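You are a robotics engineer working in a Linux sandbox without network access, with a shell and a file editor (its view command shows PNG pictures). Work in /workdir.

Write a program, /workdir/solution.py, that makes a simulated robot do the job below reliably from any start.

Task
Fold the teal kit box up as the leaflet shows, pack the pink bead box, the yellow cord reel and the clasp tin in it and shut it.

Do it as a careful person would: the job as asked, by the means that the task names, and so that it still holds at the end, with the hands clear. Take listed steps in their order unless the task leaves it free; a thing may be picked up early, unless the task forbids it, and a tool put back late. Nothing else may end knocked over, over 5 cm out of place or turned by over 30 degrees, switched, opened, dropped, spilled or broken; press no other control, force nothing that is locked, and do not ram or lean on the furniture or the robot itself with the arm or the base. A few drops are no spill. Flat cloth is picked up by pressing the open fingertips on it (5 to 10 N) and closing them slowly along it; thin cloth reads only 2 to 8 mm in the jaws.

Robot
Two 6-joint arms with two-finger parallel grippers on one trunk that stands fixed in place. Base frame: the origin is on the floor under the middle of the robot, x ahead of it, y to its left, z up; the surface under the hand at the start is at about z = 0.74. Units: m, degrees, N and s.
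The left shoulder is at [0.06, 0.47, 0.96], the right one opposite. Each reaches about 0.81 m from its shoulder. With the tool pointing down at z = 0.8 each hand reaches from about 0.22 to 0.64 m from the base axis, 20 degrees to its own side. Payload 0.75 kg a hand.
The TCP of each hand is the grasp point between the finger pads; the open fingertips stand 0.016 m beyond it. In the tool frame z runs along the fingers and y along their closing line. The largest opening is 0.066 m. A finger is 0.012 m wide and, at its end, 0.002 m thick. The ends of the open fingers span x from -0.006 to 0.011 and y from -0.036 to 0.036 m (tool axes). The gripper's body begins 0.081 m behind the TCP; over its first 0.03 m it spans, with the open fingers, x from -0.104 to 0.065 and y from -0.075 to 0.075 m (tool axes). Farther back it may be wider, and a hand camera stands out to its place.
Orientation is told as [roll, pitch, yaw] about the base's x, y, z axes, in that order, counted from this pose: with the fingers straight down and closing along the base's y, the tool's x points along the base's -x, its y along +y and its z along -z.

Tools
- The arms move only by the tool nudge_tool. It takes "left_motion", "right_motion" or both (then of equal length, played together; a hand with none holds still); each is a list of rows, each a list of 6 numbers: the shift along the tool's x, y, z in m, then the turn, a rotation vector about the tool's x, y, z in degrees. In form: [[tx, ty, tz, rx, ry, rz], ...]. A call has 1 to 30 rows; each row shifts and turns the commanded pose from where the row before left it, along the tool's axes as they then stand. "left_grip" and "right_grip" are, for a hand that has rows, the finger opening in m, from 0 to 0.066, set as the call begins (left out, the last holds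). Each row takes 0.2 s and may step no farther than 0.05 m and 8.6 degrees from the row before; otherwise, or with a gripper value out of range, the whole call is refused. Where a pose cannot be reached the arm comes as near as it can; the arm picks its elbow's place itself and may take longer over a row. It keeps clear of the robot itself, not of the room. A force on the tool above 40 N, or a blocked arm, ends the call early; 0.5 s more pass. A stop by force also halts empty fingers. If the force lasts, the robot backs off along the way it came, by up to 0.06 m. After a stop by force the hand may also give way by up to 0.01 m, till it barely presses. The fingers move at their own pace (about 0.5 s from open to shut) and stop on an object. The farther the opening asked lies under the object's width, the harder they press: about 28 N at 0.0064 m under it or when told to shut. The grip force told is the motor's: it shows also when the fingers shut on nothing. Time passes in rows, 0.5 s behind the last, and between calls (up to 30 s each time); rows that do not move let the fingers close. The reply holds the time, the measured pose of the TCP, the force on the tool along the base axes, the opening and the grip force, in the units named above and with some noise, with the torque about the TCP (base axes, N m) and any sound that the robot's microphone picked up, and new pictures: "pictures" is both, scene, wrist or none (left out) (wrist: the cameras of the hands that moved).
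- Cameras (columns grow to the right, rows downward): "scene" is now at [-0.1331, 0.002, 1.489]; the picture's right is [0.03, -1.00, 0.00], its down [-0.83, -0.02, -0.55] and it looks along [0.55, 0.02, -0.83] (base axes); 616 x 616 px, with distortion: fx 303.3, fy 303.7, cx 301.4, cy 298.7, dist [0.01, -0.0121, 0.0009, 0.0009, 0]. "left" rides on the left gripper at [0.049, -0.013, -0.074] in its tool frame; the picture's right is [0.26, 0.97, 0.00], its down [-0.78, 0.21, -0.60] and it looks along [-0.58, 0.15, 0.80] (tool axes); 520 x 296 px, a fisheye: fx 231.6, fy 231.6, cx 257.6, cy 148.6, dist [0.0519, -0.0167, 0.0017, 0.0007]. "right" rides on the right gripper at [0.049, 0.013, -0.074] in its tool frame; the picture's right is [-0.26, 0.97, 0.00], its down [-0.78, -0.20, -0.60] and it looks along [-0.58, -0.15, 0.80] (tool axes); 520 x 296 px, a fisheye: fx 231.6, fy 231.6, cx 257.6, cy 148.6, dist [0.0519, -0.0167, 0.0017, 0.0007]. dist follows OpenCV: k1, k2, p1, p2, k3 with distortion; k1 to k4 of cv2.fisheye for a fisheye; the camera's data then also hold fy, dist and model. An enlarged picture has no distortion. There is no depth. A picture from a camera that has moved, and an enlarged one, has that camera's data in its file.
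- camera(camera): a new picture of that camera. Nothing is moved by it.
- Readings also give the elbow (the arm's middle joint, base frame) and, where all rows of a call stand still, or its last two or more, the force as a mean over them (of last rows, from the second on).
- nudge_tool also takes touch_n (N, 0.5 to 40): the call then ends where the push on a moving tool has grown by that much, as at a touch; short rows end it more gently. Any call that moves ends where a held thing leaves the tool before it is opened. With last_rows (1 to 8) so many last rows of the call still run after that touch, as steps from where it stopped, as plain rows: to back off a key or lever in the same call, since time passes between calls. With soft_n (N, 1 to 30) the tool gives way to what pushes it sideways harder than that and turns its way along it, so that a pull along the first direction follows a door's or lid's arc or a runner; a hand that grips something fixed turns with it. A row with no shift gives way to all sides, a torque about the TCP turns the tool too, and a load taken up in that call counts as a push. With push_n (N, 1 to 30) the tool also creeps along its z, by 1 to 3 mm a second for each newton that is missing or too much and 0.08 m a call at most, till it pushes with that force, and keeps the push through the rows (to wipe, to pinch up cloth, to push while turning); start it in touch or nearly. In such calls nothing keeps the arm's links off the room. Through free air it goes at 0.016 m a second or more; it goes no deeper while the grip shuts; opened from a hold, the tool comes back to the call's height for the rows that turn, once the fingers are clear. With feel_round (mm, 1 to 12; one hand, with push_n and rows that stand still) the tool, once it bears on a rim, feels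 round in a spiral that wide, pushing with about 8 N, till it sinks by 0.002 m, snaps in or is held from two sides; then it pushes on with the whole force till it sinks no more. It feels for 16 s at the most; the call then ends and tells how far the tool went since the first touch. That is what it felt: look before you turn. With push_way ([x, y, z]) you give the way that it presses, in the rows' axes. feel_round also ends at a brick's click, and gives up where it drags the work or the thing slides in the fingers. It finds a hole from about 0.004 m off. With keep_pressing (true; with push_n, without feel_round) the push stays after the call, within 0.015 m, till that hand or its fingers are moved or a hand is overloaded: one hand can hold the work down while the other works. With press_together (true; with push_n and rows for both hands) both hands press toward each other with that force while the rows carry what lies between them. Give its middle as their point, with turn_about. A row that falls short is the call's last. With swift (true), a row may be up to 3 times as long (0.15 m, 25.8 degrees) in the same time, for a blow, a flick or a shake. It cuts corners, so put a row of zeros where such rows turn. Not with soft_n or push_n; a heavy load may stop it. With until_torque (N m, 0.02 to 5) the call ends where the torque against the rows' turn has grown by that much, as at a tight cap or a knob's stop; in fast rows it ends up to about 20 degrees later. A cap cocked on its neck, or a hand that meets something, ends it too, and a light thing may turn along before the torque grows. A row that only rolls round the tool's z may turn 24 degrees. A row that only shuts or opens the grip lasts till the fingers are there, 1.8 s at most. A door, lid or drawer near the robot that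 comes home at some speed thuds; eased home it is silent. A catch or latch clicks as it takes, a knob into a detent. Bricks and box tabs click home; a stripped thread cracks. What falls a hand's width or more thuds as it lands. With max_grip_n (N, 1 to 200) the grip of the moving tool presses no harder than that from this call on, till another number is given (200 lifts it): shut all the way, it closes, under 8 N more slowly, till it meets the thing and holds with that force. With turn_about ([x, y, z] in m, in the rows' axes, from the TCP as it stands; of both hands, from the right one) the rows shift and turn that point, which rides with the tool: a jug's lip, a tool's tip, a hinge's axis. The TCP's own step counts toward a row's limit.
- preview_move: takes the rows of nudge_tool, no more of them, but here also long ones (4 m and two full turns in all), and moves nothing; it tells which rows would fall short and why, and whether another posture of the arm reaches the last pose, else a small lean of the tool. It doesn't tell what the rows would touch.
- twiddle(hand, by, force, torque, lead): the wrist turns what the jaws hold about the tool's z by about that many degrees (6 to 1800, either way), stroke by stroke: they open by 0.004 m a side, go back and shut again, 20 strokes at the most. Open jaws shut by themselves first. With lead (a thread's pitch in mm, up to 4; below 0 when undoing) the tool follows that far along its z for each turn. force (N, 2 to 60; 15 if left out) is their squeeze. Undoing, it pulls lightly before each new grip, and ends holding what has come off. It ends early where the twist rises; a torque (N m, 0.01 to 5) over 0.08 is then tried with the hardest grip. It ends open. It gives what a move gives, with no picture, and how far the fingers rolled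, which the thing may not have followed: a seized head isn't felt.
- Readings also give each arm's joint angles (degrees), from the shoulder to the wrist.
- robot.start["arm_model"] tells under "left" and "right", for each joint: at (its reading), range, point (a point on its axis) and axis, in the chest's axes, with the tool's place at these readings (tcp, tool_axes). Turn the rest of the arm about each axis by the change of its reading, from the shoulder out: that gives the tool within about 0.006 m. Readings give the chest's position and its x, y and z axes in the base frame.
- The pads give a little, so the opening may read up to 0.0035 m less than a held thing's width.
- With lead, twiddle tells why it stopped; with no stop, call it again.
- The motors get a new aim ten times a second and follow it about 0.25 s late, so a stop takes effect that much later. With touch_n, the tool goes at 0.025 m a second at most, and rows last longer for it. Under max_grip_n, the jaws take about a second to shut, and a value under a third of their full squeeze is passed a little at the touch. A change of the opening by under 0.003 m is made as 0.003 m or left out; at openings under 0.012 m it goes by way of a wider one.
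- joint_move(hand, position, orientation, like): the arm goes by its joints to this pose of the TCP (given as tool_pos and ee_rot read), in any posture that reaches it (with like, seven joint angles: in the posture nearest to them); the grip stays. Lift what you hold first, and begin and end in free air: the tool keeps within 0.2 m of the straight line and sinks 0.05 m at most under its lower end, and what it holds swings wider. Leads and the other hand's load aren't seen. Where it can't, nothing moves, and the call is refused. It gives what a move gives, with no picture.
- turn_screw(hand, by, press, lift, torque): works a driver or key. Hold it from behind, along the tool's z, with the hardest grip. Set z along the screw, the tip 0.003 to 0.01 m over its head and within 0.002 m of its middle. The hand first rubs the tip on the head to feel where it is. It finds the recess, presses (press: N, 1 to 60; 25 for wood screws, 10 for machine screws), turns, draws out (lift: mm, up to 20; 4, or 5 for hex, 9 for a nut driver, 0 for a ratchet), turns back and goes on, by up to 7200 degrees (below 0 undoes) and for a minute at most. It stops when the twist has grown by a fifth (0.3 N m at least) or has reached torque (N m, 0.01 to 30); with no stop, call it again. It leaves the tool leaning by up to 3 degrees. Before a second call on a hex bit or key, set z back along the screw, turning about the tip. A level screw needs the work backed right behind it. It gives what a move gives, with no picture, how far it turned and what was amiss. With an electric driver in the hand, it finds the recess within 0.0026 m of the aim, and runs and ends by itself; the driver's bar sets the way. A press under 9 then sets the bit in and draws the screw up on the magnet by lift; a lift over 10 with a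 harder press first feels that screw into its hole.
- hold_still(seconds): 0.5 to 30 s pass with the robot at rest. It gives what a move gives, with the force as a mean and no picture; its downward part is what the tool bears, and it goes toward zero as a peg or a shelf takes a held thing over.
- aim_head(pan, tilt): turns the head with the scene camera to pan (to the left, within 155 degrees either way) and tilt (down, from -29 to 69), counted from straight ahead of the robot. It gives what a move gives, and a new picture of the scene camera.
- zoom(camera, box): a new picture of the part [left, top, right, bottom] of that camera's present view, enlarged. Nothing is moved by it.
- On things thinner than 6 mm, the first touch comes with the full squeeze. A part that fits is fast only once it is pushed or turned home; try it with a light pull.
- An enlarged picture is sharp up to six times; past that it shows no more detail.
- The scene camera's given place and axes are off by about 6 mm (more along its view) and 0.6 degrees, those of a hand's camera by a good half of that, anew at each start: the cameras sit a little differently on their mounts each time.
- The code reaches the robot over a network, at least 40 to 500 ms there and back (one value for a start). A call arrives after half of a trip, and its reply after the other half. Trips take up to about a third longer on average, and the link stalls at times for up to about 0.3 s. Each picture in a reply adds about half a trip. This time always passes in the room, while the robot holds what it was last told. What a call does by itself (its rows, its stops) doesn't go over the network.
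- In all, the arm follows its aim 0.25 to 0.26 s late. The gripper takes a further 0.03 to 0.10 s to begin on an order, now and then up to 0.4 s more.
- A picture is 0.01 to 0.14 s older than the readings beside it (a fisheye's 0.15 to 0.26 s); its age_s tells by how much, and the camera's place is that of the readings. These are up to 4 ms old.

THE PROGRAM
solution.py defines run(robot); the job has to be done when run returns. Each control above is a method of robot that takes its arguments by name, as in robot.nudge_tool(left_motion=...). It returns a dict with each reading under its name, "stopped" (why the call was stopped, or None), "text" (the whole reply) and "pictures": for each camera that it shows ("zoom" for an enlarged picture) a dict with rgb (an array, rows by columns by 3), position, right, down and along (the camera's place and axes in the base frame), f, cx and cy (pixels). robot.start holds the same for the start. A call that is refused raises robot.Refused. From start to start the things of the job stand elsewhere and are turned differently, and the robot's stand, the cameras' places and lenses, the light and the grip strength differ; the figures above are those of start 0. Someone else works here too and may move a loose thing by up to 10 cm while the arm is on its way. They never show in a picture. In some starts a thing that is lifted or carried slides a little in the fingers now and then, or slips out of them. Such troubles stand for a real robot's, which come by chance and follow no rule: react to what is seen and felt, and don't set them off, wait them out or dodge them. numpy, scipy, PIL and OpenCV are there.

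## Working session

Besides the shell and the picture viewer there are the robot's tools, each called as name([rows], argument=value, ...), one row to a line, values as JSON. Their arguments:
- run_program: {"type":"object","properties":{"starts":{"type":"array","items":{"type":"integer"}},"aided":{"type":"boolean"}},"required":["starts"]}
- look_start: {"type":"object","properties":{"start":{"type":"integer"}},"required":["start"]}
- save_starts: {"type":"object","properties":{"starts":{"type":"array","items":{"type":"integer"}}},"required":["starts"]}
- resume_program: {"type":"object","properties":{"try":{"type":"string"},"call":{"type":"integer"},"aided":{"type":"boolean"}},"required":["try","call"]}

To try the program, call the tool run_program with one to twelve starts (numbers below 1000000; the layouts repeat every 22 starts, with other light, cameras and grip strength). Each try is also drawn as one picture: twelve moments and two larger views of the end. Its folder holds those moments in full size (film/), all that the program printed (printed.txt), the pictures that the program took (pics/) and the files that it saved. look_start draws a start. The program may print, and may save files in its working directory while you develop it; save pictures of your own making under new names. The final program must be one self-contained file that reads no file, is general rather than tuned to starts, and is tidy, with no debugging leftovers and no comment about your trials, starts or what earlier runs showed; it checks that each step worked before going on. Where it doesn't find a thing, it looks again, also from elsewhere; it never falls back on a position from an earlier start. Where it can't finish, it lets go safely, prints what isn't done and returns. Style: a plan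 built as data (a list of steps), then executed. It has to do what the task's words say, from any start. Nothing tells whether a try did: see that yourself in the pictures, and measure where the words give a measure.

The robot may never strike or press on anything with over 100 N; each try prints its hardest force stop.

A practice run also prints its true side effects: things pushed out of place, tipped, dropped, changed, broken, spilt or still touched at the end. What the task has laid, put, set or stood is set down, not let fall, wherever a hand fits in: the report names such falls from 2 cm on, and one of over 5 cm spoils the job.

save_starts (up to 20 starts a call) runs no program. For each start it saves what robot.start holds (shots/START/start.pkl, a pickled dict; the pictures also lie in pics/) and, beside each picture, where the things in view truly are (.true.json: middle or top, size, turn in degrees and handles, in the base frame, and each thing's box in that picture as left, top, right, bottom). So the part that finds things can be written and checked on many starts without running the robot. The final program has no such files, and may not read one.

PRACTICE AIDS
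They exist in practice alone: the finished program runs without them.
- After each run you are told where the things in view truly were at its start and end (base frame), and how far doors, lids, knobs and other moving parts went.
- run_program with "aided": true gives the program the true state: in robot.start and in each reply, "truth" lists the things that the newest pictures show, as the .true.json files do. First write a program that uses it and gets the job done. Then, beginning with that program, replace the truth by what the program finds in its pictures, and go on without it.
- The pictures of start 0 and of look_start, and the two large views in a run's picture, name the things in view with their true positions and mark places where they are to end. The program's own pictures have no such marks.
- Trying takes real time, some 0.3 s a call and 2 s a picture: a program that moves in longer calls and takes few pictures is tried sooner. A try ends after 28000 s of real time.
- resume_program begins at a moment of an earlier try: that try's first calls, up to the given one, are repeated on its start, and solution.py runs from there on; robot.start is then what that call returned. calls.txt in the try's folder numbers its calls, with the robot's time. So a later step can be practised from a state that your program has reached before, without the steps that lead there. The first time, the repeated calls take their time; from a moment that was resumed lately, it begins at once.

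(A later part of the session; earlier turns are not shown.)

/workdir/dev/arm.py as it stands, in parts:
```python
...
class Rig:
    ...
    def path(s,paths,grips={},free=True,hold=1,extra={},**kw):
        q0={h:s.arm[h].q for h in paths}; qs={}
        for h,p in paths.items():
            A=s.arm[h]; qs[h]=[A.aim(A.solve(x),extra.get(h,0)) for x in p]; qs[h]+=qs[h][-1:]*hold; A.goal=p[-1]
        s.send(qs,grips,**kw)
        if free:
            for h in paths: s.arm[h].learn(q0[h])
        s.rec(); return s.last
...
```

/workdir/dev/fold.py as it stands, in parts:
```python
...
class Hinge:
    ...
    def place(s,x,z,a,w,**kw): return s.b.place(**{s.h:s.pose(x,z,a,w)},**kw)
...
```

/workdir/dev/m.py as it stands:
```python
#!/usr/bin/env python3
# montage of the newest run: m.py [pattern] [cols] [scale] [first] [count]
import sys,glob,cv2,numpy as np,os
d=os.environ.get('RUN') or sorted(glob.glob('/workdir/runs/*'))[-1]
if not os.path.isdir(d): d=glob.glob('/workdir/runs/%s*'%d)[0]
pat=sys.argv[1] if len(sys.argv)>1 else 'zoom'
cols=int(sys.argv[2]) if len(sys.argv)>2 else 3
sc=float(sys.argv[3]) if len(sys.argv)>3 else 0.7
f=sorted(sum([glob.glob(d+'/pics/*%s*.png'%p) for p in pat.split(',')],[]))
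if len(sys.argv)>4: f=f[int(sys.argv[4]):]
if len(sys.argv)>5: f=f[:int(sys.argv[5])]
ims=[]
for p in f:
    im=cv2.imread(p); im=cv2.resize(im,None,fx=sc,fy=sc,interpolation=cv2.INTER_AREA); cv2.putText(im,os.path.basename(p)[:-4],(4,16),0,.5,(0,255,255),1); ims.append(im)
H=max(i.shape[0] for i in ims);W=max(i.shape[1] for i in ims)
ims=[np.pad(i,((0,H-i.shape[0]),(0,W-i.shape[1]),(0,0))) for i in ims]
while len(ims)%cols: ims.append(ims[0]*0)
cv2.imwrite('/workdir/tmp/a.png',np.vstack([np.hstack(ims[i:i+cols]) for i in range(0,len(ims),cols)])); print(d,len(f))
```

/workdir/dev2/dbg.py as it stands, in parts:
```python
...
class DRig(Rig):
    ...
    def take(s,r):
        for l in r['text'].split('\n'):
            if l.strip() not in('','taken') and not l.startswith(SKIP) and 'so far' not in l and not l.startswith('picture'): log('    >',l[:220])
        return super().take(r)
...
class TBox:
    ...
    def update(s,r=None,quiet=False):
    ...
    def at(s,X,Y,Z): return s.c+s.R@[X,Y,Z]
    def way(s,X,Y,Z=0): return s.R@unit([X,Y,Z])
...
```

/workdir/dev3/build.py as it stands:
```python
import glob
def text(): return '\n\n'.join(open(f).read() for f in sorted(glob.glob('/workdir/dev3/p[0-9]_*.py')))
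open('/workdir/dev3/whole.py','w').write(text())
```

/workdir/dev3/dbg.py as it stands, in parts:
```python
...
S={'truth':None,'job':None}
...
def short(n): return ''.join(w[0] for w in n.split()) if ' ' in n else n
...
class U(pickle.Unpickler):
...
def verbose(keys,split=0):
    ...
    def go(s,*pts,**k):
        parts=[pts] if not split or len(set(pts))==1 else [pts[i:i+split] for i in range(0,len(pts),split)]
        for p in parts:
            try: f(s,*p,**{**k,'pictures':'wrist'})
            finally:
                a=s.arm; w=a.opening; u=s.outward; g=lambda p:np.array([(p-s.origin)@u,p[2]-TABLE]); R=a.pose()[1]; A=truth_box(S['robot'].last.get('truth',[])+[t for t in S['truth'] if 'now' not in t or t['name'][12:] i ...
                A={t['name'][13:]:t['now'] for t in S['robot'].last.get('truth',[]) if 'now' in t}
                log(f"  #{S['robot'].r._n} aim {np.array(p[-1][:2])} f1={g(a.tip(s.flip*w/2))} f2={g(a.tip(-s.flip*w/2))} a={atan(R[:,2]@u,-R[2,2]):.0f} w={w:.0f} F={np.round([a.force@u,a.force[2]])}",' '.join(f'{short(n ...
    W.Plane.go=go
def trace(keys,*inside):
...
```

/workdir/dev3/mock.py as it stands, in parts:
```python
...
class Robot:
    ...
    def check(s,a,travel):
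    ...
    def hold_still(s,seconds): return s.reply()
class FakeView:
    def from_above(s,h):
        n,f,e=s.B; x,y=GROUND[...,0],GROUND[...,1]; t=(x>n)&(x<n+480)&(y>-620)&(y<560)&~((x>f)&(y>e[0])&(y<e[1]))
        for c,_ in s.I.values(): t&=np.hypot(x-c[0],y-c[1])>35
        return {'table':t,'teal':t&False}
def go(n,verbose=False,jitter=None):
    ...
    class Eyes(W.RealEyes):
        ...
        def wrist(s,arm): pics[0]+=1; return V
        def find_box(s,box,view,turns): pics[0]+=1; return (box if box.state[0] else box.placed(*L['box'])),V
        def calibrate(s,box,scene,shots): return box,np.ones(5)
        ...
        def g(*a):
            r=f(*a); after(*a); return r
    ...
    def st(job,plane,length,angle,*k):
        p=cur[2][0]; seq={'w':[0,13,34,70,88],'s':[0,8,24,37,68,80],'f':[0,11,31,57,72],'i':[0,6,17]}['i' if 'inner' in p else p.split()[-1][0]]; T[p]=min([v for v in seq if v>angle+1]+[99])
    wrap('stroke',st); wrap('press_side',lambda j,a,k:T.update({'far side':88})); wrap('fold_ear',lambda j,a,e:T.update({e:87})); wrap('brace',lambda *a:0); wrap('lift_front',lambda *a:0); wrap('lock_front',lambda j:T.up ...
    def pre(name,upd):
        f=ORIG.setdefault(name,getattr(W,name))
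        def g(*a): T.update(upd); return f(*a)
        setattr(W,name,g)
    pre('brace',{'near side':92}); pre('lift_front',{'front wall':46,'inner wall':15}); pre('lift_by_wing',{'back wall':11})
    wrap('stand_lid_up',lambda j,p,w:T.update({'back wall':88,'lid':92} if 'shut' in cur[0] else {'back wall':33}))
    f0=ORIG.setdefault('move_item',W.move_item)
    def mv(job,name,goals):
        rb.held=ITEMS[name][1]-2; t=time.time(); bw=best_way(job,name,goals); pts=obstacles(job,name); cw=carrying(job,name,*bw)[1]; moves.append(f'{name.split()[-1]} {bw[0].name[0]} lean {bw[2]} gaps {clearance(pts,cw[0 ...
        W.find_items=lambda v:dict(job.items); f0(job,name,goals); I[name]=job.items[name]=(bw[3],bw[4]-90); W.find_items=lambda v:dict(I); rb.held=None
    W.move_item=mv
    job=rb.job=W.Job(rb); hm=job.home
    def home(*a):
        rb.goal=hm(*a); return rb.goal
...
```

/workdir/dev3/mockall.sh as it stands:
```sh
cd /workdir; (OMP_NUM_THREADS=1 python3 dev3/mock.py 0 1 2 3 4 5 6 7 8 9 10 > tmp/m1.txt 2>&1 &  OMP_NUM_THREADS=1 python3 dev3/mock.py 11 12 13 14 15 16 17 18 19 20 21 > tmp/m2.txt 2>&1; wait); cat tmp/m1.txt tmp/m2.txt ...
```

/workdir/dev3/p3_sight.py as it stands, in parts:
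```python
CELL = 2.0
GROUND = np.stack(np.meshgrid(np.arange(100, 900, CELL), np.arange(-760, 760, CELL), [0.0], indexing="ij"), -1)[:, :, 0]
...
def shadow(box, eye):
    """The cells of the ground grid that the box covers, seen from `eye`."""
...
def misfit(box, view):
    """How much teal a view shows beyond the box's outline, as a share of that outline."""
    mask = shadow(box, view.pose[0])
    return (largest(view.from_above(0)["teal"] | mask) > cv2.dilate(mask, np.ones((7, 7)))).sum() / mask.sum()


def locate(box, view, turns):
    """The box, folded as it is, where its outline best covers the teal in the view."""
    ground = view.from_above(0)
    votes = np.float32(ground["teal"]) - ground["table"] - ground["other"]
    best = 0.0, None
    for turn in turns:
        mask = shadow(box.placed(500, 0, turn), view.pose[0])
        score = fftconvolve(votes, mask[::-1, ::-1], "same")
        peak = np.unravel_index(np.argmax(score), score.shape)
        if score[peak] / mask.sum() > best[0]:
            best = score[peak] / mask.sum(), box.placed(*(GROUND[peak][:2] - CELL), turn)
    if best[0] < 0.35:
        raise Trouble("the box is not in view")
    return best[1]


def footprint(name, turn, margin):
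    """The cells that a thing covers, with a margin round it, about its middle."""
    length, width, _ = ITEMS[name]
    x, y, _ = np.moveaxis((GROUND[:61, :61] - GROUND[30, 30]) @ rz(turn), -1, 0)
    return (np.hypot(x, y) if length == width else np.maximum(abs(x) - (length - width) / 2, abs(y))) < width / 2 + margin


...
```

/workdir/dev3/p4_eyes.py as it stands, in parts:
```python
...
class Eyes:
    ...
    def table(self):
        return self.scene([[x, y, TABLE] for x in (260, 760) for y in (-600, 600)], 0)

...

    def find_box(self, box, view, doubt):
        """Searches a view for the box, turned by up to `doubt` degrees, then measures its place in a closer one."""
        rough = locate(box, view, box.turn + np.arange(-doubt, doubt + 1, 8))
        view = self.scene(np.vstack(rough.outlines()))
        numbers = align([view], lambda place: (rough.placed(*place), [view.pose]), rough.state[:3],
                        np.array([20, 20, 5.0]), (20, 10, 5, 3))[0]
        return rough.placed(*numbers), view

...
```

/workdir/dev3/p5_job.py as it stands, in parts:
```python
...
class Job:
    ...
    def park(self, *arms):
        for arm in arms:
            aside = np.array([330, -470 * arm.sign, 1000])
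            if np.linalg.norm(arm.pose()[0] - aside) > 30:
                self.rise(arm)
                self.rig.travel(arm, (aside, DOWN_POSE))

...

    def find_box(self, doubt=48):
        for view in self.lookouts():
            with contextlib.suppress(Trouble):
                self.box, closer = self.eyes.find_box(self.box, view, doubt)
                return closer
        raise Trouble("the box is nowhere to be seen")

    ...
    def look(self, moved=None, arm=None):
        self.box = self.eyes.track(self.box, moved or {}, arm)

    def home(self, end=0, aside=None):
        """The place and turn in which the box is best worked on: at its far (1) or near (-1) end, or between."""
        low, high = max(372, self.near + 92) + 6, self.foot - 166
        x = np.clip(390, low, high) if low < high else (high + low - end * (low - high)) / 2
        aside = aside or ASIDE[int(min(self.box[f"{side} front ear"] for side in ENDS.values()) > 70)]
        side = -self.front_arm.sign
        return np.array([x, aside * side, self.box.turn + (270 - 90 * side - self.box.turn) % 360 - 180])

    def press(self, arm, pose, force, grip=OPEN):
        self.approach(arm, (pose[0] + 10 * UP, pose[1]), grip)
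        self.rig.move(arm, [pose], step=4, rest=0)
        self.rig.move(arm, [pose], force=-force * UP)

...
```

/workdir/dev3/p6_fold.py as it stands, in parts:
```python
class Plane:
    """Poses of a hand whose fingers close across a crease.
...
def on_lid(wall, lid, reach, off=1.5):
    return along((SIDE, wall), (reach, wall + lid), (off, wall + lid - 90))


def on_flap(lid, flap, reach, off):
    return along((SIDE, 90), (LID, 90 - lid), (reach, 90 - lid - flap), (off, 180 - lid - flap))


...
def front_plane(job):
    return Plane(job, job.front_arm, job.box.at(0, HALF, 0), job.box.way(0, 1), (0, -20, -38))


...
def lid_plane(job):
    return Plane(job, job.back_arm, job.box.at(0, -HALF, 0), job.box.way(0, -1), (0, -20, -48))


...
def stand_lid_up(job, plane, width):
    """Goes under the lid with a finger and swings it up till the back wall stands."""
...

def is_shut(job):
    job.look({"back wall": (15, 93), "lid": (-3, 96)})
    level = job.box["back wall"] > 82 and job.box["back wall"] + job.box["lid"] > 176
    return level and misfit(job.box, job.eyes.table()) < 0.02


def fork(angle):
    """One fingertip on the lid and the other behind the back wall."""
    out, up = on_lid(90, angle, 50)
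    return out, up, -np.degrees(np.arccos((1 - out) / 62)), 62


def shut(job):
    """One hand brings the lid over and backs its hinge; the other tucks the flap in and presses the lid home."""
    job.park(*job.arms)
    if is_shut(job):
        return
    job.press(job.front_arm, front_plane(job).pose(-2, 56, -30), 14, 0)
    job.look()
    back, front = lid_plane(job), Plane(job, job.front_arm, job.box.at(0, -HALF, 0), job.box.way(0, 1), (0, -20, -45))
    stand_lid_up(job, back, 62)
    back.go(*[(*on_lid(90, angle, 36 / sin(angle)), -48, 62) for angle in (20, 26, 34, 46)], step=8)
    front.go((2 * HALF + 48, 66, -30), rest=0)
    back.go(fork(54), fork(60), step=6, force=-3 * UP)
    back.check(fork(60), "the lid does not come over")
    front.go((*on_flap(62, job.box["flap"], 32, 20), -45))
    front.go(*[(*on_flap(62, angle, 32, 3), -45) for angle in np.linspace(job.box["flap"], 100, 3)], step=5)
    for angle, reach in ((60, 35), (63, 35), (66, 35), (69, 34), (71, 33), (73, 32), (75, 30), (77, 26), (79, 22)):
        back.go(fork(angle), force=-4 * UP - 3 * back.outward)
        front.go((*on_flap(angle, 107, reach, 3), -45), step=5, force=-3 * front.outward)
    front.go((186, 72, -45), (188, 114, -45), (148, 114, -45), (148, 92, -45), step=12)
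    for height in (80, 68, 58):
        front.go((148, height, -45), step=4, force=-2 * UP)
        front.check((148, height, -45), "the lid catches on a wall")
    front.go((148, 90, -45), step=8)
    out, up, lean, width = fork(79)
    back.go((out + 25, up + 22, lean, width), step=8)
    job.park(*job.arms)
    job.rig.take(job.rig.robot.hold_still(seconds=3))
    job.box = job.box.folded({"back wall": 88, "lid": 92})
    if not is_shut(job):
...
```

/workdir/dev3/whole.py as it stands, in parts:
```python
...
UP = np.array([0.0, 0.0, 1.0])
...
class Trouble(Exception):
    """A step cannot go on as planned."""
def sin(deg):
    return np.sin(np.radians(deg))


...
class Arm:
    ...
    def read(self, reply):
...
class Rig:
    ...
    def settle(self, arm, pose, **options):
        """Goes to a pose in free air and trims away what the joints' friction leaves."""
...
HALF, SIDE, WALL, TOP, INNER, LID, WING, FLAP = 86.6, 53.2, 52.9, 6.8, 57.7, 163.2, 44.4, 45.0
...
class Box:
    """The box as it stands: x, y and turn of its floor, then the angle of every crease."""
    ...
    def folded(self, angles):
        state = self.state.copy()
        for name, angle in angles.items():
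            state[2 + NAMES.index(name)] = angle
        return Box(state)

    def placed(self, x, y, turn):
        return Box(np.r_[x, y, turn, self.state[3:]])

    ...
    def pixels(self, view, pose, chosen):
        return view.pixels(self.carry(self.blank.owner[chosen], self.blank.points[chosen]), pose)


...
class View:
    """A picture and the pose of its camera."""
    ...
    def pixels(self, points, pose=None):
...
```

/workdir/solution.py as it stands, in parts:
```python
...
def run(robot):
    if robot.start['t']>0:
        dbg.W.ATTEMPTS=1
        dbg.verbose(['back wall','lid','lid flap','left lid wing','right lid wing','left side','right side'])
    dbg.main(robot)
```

View /workdir/runs/073_start1/film.png

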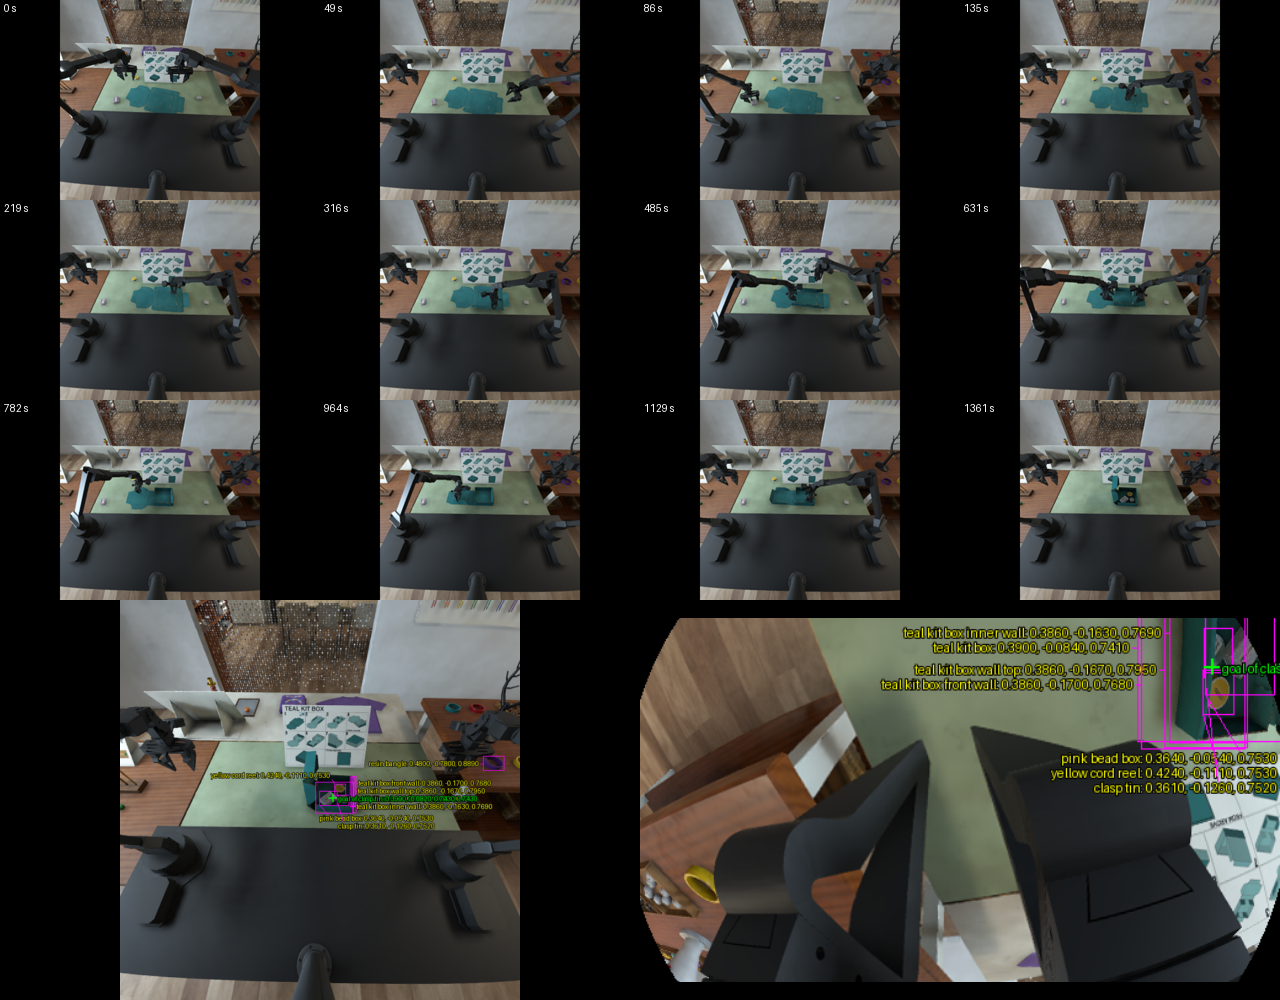

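```bash
cd /workdir; dev/l 071 | cut -c1-150 | sed -n '3,40p'
```

```text
   look 87 #3 [403.9  59.2   1.6] err [0.9 0.9 0.2] bw=31 lid=0(-1)
   look 86 #9 [405.   58.5   1.5] err [1.6 0.7 0. ]
  #12 aim [187.3  88.2] f1=[188.5  87.2] f2=[229.8  41.5] a=-48 w=62 F=[1. 2.] lid=-1 lf=68 llw=88 rlw=91
  #13 aim [-22.3 176.3] f1=[-20.6 175.2] f2=[ 20.7 129.8] a=-48 w=61 F=[3. 0.] bw=90 lid=10 lf=68 llw=88 rlw=91
  #14 aim [-35.   90.5] f1=[-36.3  93.3] f2=[ 5.1 47.2] a=-48 w=62 F=[4. 5.] bw=90 lid=46 lf=68 llw=88 rlw=91
  #15 aim [221.2  66. ] f1=[221.1  64.1] f2=[221.1  64.1] a=-30 w=0 F=[-2. -2.] bw=90 lid=46 lf=68 llw=88 rlw=91
  #16 aim [-45.1  76.4] f1=[-43.  76.] f2=[ 3.2 34.4] a=-42 w=62 F=[2. 5.] bw=90 lid=67 lf=68 llw=88 rlw=91
  #17 aim [184.4 113.9] f1=[185.1 113. ] f2=[185.1 113. ] a=-45 w=0 F=[-2. -2.] bw=90 lid=67 lf=68 llw=88 rlw=91
  #18 aim [159.7  90.8] f1=[161.3  89.9] f2=[161.3  89.9] a=-45 w=0 F=[4. 2.] bw=88 lid=73 lf=91 llw=88 rlw=91
  #19 aim [-45.1  76.4] f1=[-42.6  72. ] f2=[ 3.7 31.4] a=-41 w=62 F=[2. 2.] bw=87 lid=76 lf=89 llw=88 rlw=91
  #20 aim [156.1  88.7] f1=[155.3  89.2] f2=[155.3  89.2] a=-45 w=0 F=[6. 1.] bw=86 lid=77 lf=106 llw=88 rlw=91
  #21 aim [-46.1  74. ] f1=[-42.8  70.9] f2=[ 4.7 31. ] a=-40 w=62 F=[8. 9.] bw=86 lid=77 lf=109 llw=88 rlw=91
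  #22 aim [157.7  80.5] f1=[156.3  81.6] f2=[156.3  81.6] a=-45 w=0 F=[2. 1.] bw=86 lid=79 lf=105 llw=88 rlw=91
  #23 aim [-46.8  72.4] f1=[-42.7  68.9] f2=[ 5.2 30.2] a=-39 w=62 F=[6. 6.] bw=86 lid=80 lf=103 llw=88 rlw=91
  #24 aim [158.5  75. ] f1=[157.4  75.5] f2=[157.4  75.5] a=-45 w=0 F=[4. 1.] bw=87 lid=82 lf=103 llw=88 rlw=91
  #25 aim [-47.4  70.8] f1=[-42.6  67.2] f2=[ 5.9 29.1] a=-38 w=62 F=[6. 5.] bw=87 lid=82 lf=102 llw=88 rlw=91
  #26 aim [159.1  69.4] f1=[157.8  69.3] f2=[157.8  69.3] a=-45 w=0 F=[3. 1.] bw=87 lid=84 lf=101 llw=88 rlw=91
  #27 aim [-47.9  69.1] f1=[-42.9  65.1] f2=[ 6.3 27.7] a=-37 w=62 F=[5. 6.] bw=87 lid=84 lf=100 llw=88 rlw=91
  #28 aim [159.6  65.9] f1=[158.5  66. ] f2=[158.5  66. ] a=-45 w=0 F=[2. 0.] bw=87 lid=85 lf=99 llw=88 rlw=91
  #29 aim [-48.4  67.4] f1=[-43.3  64.1] f2=[ 6.2 27.4] a=-37 w=62 F=[6. 6.] bw=87 lid=85 lf=98 llw=88 rlw=91
  #30 aim [160.1  64.3] f1=[159.3  63.7] f2=[159.3  63.7] a=-45 w=0 F=[3. 0.] bw=87 lid=85 lf=98 llw=88 rlw=91
  #31 aim [-48.8  65.7] f1=[-44.1  62.3] f2=[ 5.6 26.3] a=-36 w=61 F=[6. 5.] bw=87 lid=87 lf=95 llw=88 rlw=91
  #32 aim [160.9  63.6] f1=[160.4  62.5] f2=[160.4  62.5] a=-45 w=0 F=[3. 1.] bw=87 lid=88 lf=91 llw=88 rlw=91
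  #33 aim [148  92] f1=[148.4  91.1] f2=[148.4  91.1] a=-45 w=0 F=[1. 1.] bw=87 lid=88 lf=91 llw=88
  #34 aim [148  80] f1=[148.5  77.2] f2=[148.5  77.2] a=-44 w=0 F=[0. 2.] bw=87 lid=88 lf=91 llw=88
  #35 aim [148  68] f1=[148.5  65.2] f2=[148.5  65.2] a=-45 w=0 F=[-0.  1.] bw=87 lid=90 lf=90 llw=88
  #36 aim [148  57] f1=[150.3  52.4] f2=[150.3  52.4] a=-44 w=0 F=[0. 3.] bw=88 lid=94 lf=86 llw=88
  #37 aim [148  54] f1=[150.   51.5] f2=[150.   51.5] a=-44 w=0 F=[ 0. 10.] bw=88 lid=94 lf=85 llw=88 rlw=91
  #38 aim [148  90] f1=[146.8  88.1] f2=[146.8  88.1] a=-45 w=0 F=[ 0. -2.] bw=88 lid=94 lf=85 llw=88 rlw=91
  #39 aim [-23.8  87.7] f1=[-24.4  86.6] f2=[25.2 50. ] a=-36 w=62 F=[-4. -2.] bw=88 lid=94 lf=85 llw=88
   look 74 #45 [403.9  53.6   1.7] err [ 0.9 -3.1 -0.3] bw=94 lid=85 flap=69(85)
   misfit 0.133
## trouble (shut the lid): the lid does not stay shut
GAVE UP
```

```bash
cd /workdir; RUN=073 python3 dev/m.py 1036_zoom,1041_left,1042_right,1043_left 2 1.0; cat runs/073_start1/pics/1041_left.json | head -c 600; ls runs/073_start1/pics/*true* | head -3
```

```text
/workdir/runs/073_start1 4
{"position": [0.3522, 0.071, 0.8842], "right": [-0.2466, 0.6347, -0.7324], "down": [0.78, 0.5785, 0.2388], "along": [0.5752, -0.5123, -0.6377], "f": 231.6, "cx": 257.6, "cy": 148.6, "fy": 231.6, "dist": [0.0519, -0.0167, 0.0017, 0.0007], "model": "fisheye", "age_s": 0.198}ls: cannot access 'runs/073_start1/pics/*true*': No such file or directory
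```

View /workdir/tmp/a.png

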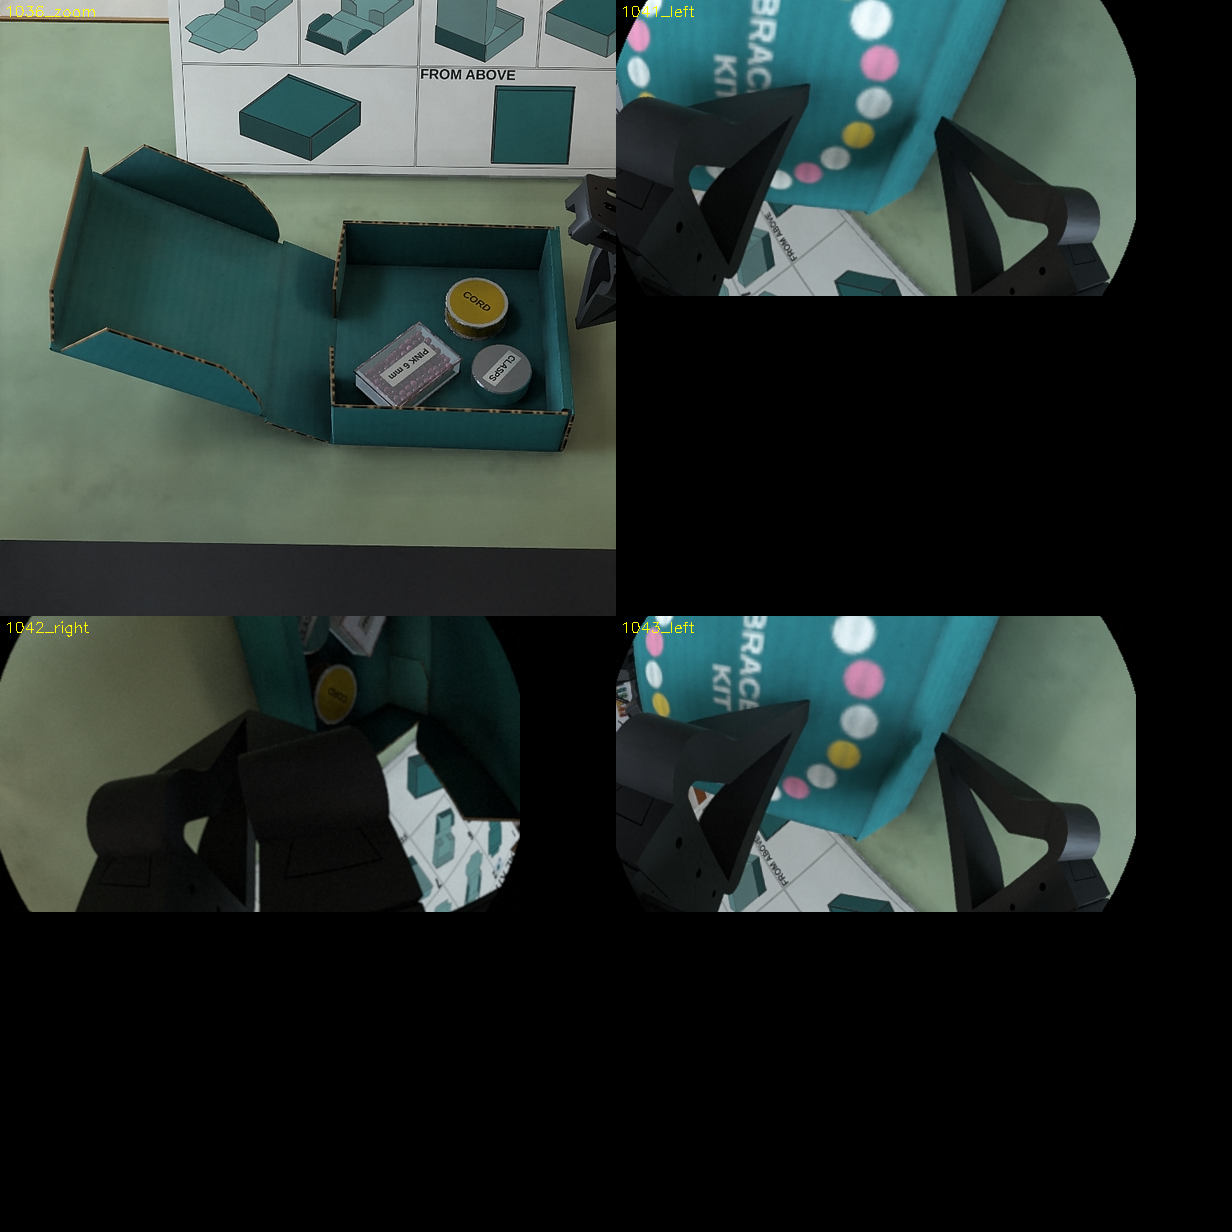

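```bash
cd /workdir; cat > tmp/tipdraw.py <<'E'
import sys,pickle,io; sys.path.insert(0,'/workdir/dev3')
import dbg; from dbg import *
import glob
def load(run,n):
    S['robot']=None
    t,q,i,b=pickle.load(open(glob.glob(f'/workdir/runs/{run}*/job_{n:04d}.pkl')[0],'rb')); return U(io.BytesIO(b)).load()
def views(run,n):
    st,moved,vs,tr=pickle.load(open(glob.glob(f'/workdir/runs/{run}*/tr_{n:04d}.pkl')[0],'rb')); out=[]
    for raw,pose,focal,centre,fish in vs:
        v=W.View.__new__(W.View); v.raw=raw; v.rgb=cv2.GaussianBlur(np.float32(raw),(0,0),.6); v.pose,v.focal,v.centre,v.fisheye=pose,focal,centre,fish; v.teal=np.maximum(v.rgb[...,1]-1.15*v.rgb[...,0],-5); out.append(v)
    return st,moved,out,tr
if __name__=='__main__':
    job=load('072_start1',965)
    for a in job.arms: print(a.name,np.round(a.cal,1))
    print('head',job.eyes.head)
    st,moved,vs,tr=views('073',10); v=vs[0]; B=Box(st); im=cv2.resize(v.raw[:,:,::-1],None,fx=4,fy=4,interpolation=cv2.INTER_CUBIC)
    for p in (B.at(0,84.6,56),B.at(-5,84.6,56),B.at(5,84.6,56),B.at(0,88,56),B.at(0,79,56)):
        cv2.circle(im,tuple(np.int32((v.pixels(p)+.5)*4)),2,(0,0,255),-1)
    cv2.imwrite('tmp/a.png',im[1000:1500,2000:2464])
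E
python3 tmp/tipdraw.py
```

```text
left [ 0.5 -0.4 -0.4 -1.7  0.5  1.5  0.4  4.3 -5.4  0.2  0.2  0.1  1.8 -2.4 -4.   0.2  0.3 -0.1]
right [ 0.2  0.6  0.  -2.4  0.7  1.7  1.8  3.  -3.  -0.4  0.1  0.1 -0.5  3.4 -0.2 -0.2 -0.7  0. ]
head [ 2.3  2.7  0.9 -0.5 -0.2 -0.4]
```

View /workdir/tmp/a.png

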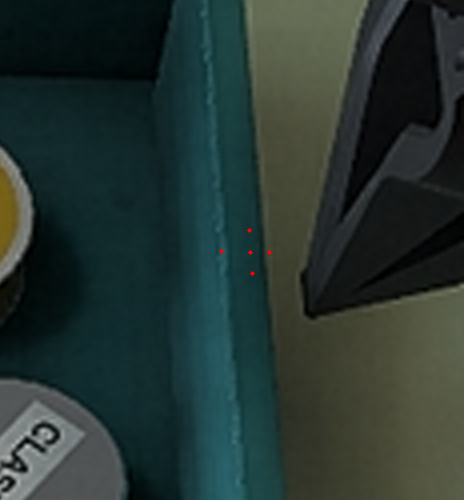

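```bash
cd /workdir; python3 - <<'E'
p='dev3/p6_fold.py'; s=open(p).read()
a=s.index('def is_shut')
s=s[:a]+'''def is_shut(job):
    """Looks for the box with its lid shut, sprung back or never brought over, and measures the likeliest."""
    job.find_box(16, [{"back wall": wall, "lid": lid} for wall, lid in ((88, 92), (75, 70), (49, 40), (30, 0))])
    job.look({panel: (job.box[panel] - 15, min(job.box[panel] + 15, 96)) for panel in ("back wall", "lid")})
    level = job.box["back wall"] > 82 and job.box["back wall"] + job.box["lid"] > 176
    return level and misfit(job.box, job.eyes.table()) < 0.02


def fork(angle):
    """One fingertip on the lid and the other behind the back wall."""
    out, up = on_lid(90, angle, 50)
    return out, up, -np.degrees(np.arccos((1 - out) / 62)), 62


def bring_lid_over(job, back):
    """With the box held by its front wall, swings the lid over till its wings are inside."""
    holder = front_plane(job)
    stand_lid_up(job, back, 62)
    back.go(*[(*on_lid(90, angle, 36 / sin(angle)), -48, 62) for angle in (20, 26, 34, 46)], step=8)
    for angle in (52, 57, 60):
        job.rig.settle(back.arm, back.pose(*fork(angle)), step=6)
    holder.go((4, 66, -45), (48, 70, -45), step=12)
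    job.box = job.box.folded({"back wall": 90, "lid": 60})
    job.look({"lid": (45, 72)})
    if job.box["lid"] < 52:
        raise Trouble("the lid does not come over")


def shut(job):
    """One hand brings the lid over and backs its hinge; the other tucks the flap in and presses the lid home."""
    if is_shut(job):
        return
    job.press(job.front_arm, front_plane(job).pose(-7, 55, -45), 16, 0)
    job.look()
    back = lid_plane(job)
    bring_lid_over(job, back)
    front = Plane(job, job.front_arm, job.box.at(0, -HALF, 0), job.box.way(0, 1), (0, -20, -45))
    lid, flap = job.box["lid"], job.box["flap"]
    front.go((*on_flap(lid, flap, 30, 20), -45))
    front.go(*[(*on_flap(lid, angle, 30, 3), -45) for angle in np.linspace(flap, 100, 3)], step=5)
    for angle, reach in ((60, 33), (63, 34), (66, 34), (69, 34), (71, 33), (73, 32), (75, 30), (77, 26), (79, 22)):
        back.go(fork(angle), force=-3 * UP - 3 * back.outward)
        front.go((*on_flap(angle, 107, reach, 3), -45), step=5, force=-3 * front.outward)
    front.go((186, 72, -45), (188, 114, -45), (148, 114, -45), (148, 92, -45), step=12)
    for height in (80, 68, 58):
        front.go((148, height, -45), step=4, force=-2 * UP)
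        front.check((148, height, -45), "the lid catches on a wall")
    front.go((148, 90, -45), step=8)
    out, up, lean, width = fork(79)
    back.go((out + 25, up + 26, lean, width), step=8)
    job.park(*job.arms)
    job.rig.take(job.rig.robot.hold_still(seconds=3))
    if not is_shut(job):
        raise Trouble("the lid does not stay shut")
'''
open(p,'w').write(s)

p='dev3/p3_sight.py'; s=open(p).read()
a=s.index('def locate'); b=s.index('def footprint')
s=s[:a]+'''def locate(boxes, view):
    """Of boxes that differ in turn and folding, the one that covers the teal in the view best, in that place."""
    ground = view.from_above(0)
    votes = np.float32(ground["teal"]) - ground["table"] - 0.5 * ground["other"]
    best = 0.0, None
    for box in boxes:
        mask = shadow(box.placed(450, 0, box.turn), view.pose[0])
        score = fftconvolve(votes, mask[::-1, ::-1], "same")
        peak = np.unravel_index(np.argmax(score), score.shape)
        if score[peak] > max(best[0], 0.35 * mask.sum()):
            best = score[peak], box.placed(*(GROUND[peak][:2] - CELL - [50, 0]), box.turn)
    if not best[0]:
        raise Trouble("the box is not in view")
    return best[1]


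'''+s[b:]
open(p,'w').write(s)

p='dev3/p4_eyes.py'; s=open(p).read()
s=s.replace('''    def find_box(self, box, view, doubt):
        """Searches a view for the box, turned by up to `doubt` degrees, then measures its place in a closer one."""
        rough = locate(box, view, box.turn + np.arange(-doubt, doubt + 1, 8))
''','''    def find_box(self, box, view, doubt, foldings=({},)):
        """Searches a view for the box, turned by up to `doubt` degrees, then measures its place in a closer one."""
        rough = locate([box.folded(angles).placed(0, 0, box.turn + turn)
                        for turn in range(-doubt, doubt + 1, 8) for angles in foldings], view)
''')
open(p,'w').write(s)
p='dev3/p5_job.py'; s=open(p).read()
s=s.replace("def find_box(self, doubt=48):","def find_box(self, doubt=48, foldings=({},)):").replace("self.eyes.find_box(self.box, view, doubt)","self.eyes.find_box(self.box, view, doubt, foldings)")
open(p,'w').write(s)
p='dev3/mock.py'; s=open(p).read()
s=s.replace("def find_box(s,box,view,turns):","def find_box(s,box,view,turns,f=0):").replace("T.update({'back wall':88,'lid':92} if","T.update({'back wall':88,'lid':60} if")
open(p,'w').write(s)
p='dev3/dbg.py'; s=open(p).read()
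s=s.replace('''' '.join(f'{short(n)}={A[n]:.0f}' for n in keys if n in A))
    W.Plane.go=go''','''' '.join(f'{short(n)}={A[n]:.0f}' for n in keys if n in A),*[g(1000*np.array(t['pivot'])) for t in S['robot'].last.get('truth',[]) if t['name']=='teal kit box '+keys[0]])
    W.Plane.go=go''')
open(p,'w').write(s)
E
python3 dev3/build.py; sed -i "s/\['back wall','lid',/['lid','back wall',/" solution.py
```

```text
(no output)
```

```bash
cd /workdir; python3 - <<'E'
p='dev3/p6_fold.py'; s=open(p).read()
s=s.replace('''    job.find_box(16, [{"back wall": wall, "lid": lid} for wall, lid in ((88, 92), (75, 70), (49, 40), (30, 0))])
''','''    loose = min(job.box["flap"], 72)
    job.find_box(16, [{"back wall": wall, "lid": lid, "flap": flap}
                      for wall, lid, flap in ((88, 92, 86), (75, 70, loose), (49, 40, loose), (30, 0, loose))])
''')
open(p,'w').write(s)
E
python3 dev3/build.py
```

```text
(no output)
```

resume_program(try="072_start1", call=964, aided=true)

```text
start 1: the program ran to its end; ended at 1364 s after 61 calls; force stops 0; side effects: none; picture: runs/074_start1/film.png
truly, at the start (base frame, m): teal kit box middle [0.351, -0.028, 0.741], turned -12.0 degrees; pink bead box middle [0.333, 0.405, 0.75], turned -164.0 degrees; teal kit box inside top [0.351, -0.026, 0.743], turned -12.0 degrees; yellow cord reel middle [0.632, 0.269, 0.75], turned -134.0 degrees; clasp tin middle [0.389, -0.368, 0.749], turned 93.0 degrees; teal kit box lid middle [0.395, 0.189, 0.741], turned to 0.0 degrees (shut 90.0, open 0.0); teal kit box lid flap middle [0.416, 0.29, 0.741], turned to 0.0 degrees (shut 90.0, open 0.0); teal kit box left lid wing middle [0.295, 0.213, 0.741], turned to 0.0 degrees (shut 90.0, open 0.0);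 teal kit box front wall middle [0.328, -0.139, 0.741], turned to -0.0 degrees (shut 90.0, open 0.0); teal kit box wall top middle [0.322, -0.168, 0.741], turned to -0.0 degrees (shut 90.0, open 0.0); teal kit box right lid wing middle [0.496, 0.172, 0.741], turned to 0.0 degrees (shut 90.0, open 0.0); teal kit box inner wall middle [0.316, -0.197, 0.741], turned to -0.0 degrees (shut 90.0, open 0.0); teal kit box back wall middle [0.374, 0.083, 0.741], turned to -0.0 degrees (shut 90.0, open 0.0); teal kit box right front ear middle [0.439, -0.161, 0.741], turned to -0.0 degrees (shut 90.0, open 0.0); teal kit box left front ear middle [0.218, -0.116, 0.741], turned to -0.0 degrees (shut 90.0, open 0.0); teal kit box left back ear middle [0.263, 0.105, 0.741], turned to 0.0 degrees (shut 90.0, open 0.0)
truly, at the end (base frame, m): teal kit box middle [0.388, -0.065, 0.741], turned -1.0 degrees; resin bangle middle [0.48, -0.78, 0.889], turned 0.0 degrees; teal kit box wall top middle [0.387, -0.149, 0.795], turned to 83.2 degrees (shut 90.0, open 0.0); teal kit box front wall middle [0.386, -0.152, 0.768], turned to 89.5 degrees (shut 90.0, open 0.0); teal kit box lid flap middle [0.387, -0.14, 0.785], turned to 90.3 degrees (shut 90.0, open 0.0); teal kit box inner wall middle [0.387, -0.145, 0.769], turned to 96.0 degrees (shut 90.0, open 0.0)
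truly, parts that move: teal kit box lid turns from 90 (shut) to 0 (open) degrees: 0 at the start, -0.8 to 89.3 on the way, 88.4 at the end; teal kit box lid flap turns from 90 (shut) to 0 (open) degrees: 0 at the start, 0 to 102.8 on the way, 90.3 at the end; teal kit box left lid wing turns from 90 (shut) to 0 (open) degrees: 0 at the start, 0 to 88 on the way, 88 at the end; teal kit box front wall turns from 90 (shut) to 0 (open) degrees: -0 at the start, -0 to 89.6 on the way, 89.5 at the end; teal kit box wall top turns from 90 (shut) to 0 (open) degrees: -0 at the start, -0 to 83.2 on the way, 83.2 at the end; teal kit box right lid wing turns from 90 (shut) to 0 (open) degrees: 0 at the start, 0 to 88 on the way, 87.9 at the end; teal kit box inner wall turns from 90 (shut) to 0 (open) degrees: -0 at the start, -0 to 96.1 on the way, 96 at the end; teal kit box back wall turns from 90 (shut) to 0 (open) degrees: -0 at the start, -0 to 90.5 on the way, 87.3 at the end
```

```bash
cd /workdir; dev/l 074 | cut -c1-170
```

```text
resumed /workdir/runs/072_start1/job_0965.pkl
=== 17 shut the lid #2 t=1286 real=1
   find #4 [390.6 -64.4 178.6] err [ 1.6 -2.7 -0. ]
   look 83 #5 [391.  -65.3 178.4] err [ 2.  -3.6 -0.3] bw=29 lid=1(-1)
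   look 82 #12 [391.8 -64.7 178.6] err [ 2.2 -3.3 -0.4]
  #16 aim [190.1  82.1] f1=[192.4  78.5] f2=[233.9  32.9] a=-48 w=62 F=[0. 1.] lid=-1 lf=69 llw=88 rlw=85 ls=90 rs=89 [49.1 28. ]
  #17 aim [-23.6 175.6] f1=[-21.9 172.3] f2=[ 19.6 126.7] a=-48 w=62 F=[5. 1.] lid=11 bw=90 lf=69 llw=88 rlw=85 ls=90 rs=89 [ 3.1 55. ]
  #18 aim [-35.   90.5] f1=[-35.6  91.9] f2=[ 5.8 45.6] a=-48 w=62 F=[1. 4.] lid=43 bw=90 lf=69 llw=88 rlw=86 rs=89 [ 3.1 54. ]
  #25 aim [48 70] f1=[46.8 66.8] f2=[46.8 66.8] a=-45 w=0 F=[-1. -1.] lid=59 bw=90 lf=69 llw=88 rlw=88 rs=89 [-175.3   54. ]
   look 63 #26 [391.6 -66.3 178.5] err [ 2.  -3.9 -0.5] lid=60(59) fbe=84(90) nbe=86(90)
  #27 aim [177.4 131.5] f1=[176.7 128.2] f2=[176.7 128.2] a=-45 w=0 F=[ 0. -2.] lid=59 bw=90 lf=69 llw=88 rlw=88 rs=89 [-3.6 54. ]
  #28 aim [154.6 108.6] f1=[156.2 107.4] f2=[156.2 107.4] a=-45 w=0 F=[3. 1.] lid=59 bw=90 lf=91 llw=88 rlw=88 [-2.6 54. ]
  #29 aim [-42.6  81. ] f1=[-44.7  79. ] f2=[-1.  34.8] a=-45 w=62 F=[4. 4.] lid=60 bw=90 lf=91 llw=88 rlw=88 [ 1.1 54. ]
  #30 aim [151.7 104.8] f1=[150.5 104.4] f2=[150.5 104.4] a=-45 w=0 F=[4. 2.] lid=60 bw=90 lf=102 llw=88 rlw=88 [-2.6 54. ]
  #31 aim [-43.9  78.7] f1=[-44.8  76. ] f2=[-0.2 33.2] a=-44 w=62 F=[4. 3.] lid=64 bw=90 lf=102 llw=88 rlw=88 [ 2.1 54. ]
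  #32 aim [154.3  95.8] f1=[152.2  97.1] f2=[152.2  97.1] a=-45 w=0 F=[1. 2.] lid=64 bw=90 lf=102 llw=88 rlw=88 [-3.6 54. ]
  #33 aim [-45.1  76.4] f1=[-46.4  73.4] f2=[-0.3 32.2] a=-42 w=62 F=[5. 3.] lid=66 bw=90 lf=102 llw=88 rlw=88 [ 1.1 54. ]
  #34 aim [156.2  87.7] f1=[154.3  89. ] f2=[154.3  89. ] a=-45 w=0 F=[1. 2.] lid=67 bw=90 lf=103 llw=88 rlw=88 [-2.6 54. ]
  #35 aim [-46.1  74. ] f1=[-47.2  71.6] f2=[-0.3 31.7] a=-40 w=62 F=[4. 3.] lid=69 bw=90 lf=102 llw=88 rlw=88 [ 2. 54.]
  #36 aim [157.7  79.5] f1=[155.9  81. ] f2=[155.9  81. ] a=-46 w=0 F=[0. 2.] lid=69 bw=90 lf=102 llw=88 rlw=88 [-3.6 54. ]
  #37 aim [-46.8  72.4] f1=[-47.7  70.4] f2=[-0.2 31. ] a=-40 w=62 F=[4. 2.] lid=70 bw=90 lf=102 llw=88 rlw=88 [ 2. 54.]
  #38 aim [158.5  75. ] f1=[156.4  76.2] f2=[156.4  76.2] a=-46 w=0 F=[1. 1.] lid=71 bw=90 lf=103 llw=88 rlw=88 [-3.6 54. ]
  #39 aim [-47.4  70.8] f1=[-47.9  68.9] f2=[ 0.4 30.3] a=-39 w=62 F=[3. 4.] lid=72 bw=90 lf=102 llw=88 rlw=88 [ 2. 54.]
  #40 aim [159.1  70.4] f1=[156.3  71.2] f2=[156.3  71.2] a=-46 w=0 F=[2. 1.] lid=73 bw=90 lf=103 llw=88 rlw=88 [-3.6 54. ]
  #41 aim [-47.9  69.1] f1=[-48.6  68.1] f2=[ 0.2 30.1] a=-38 w=62 F=[4. 4.] lid=73 bw=90 lf=103 llw=88 rlw=88 [ 2. 54.]
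  #42 aim [159.6  66.9] f1=[157.1  68.1] f2=[157.1  68.1] a=-46 w=0 F=[1. 2.] lid=74 bw=90 lf=102 llw=88 rlw=88 [-3.6 54. ]
  #43 aim [-48.4  67.4] f1=[-49.4  66.3] f2=[-0.3 28.8] a=-37 w=62 F=[6. 5.] lid=75 bw=90 lf=102 llw=88 rlw=88 [ 2. 54.]
  #44 aim [160.2  65.3] f1=[157.7  66.6] f2=[157.7  66.6] a=-46 w=0 F=[2. 2.] lid=75 bw=90 lf=102 llw=88 rlw=88 [-2.6 54. ]
  #45 aim [-48.8  65.7] f1=[-49.6  65.1] f2=[-0.2 28.1] a=-37 w=62 F=[6. 5.] lid=76 bw=90 lf=102 llw=88 rlw=88 [ 1. 54.]
  #46 aim [160.9  63.6] f1=[158.2  64.9] f2=[158.2  64.9] a=-46 w=0 F=[1. 2.] lid=77 bw=90 lf=102 llw=88 rlw=88 [-2.6 54. ]
  #47 aim [148  92] f1=[146.4  91. ] f2=[146.4  91. ] a=-45 w=0 F=[-0.  1.] lid=77 bw=90 lf=97 llw=88 rlw=88 [-2.6 54. ]
  #48 aim [148  80] f1=[147.9  80.3] f2=[147.9  80.3] a=-45 w=0 F=[1. 2.] lid=81 bw=90 lf=96 llw=88 rlw=88 [-2.6 54. ]
  #49 aim [148  68] f1=[147.9  67.9] f2=[147.9  67.9] a=-45 w=0 F=[-0.  2.] lid=86 bw=90 lf=94 llw=88 rlw=88 [-1.6 54. ]
  #50 aim [148  58] f1=[148.1  58.9] f2=[148.1  58.9] a=-45 w=0 F=[0. 2.] lid=89 bw=90 lf=91 llw=88 rlw=88 [-1.6 54. ]
  #51 aim [148  90] f1=[148.1  88.9] f2=[148.1  88.9] a=-45 w=0 F=[-0. -2.] lid=89 bw=90 lf=91 llw=88 rlw=88 [-0.6 54. ]
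  #52 aim [-23.8  91.7] f1=[-25.5  89.2] f2=[24.1 52.6] a=-36 w=62 F=[-2. -2.] lid=88 bw=87 lf=90 rlw=88 rs=89 [ 2. 54.]
   find #59 [389.4 -70.2 178.7] err [ 1.4 -5.   0. ] flap=86(90)
   look 59 #60 [389.8 -63.9 178.7] err [1.8 1.3 0.1] bw=94 lid=95 flap=86(90)
   misfit 0.001
## done: shut the lid
=== end #62 t=1364 real=68
```

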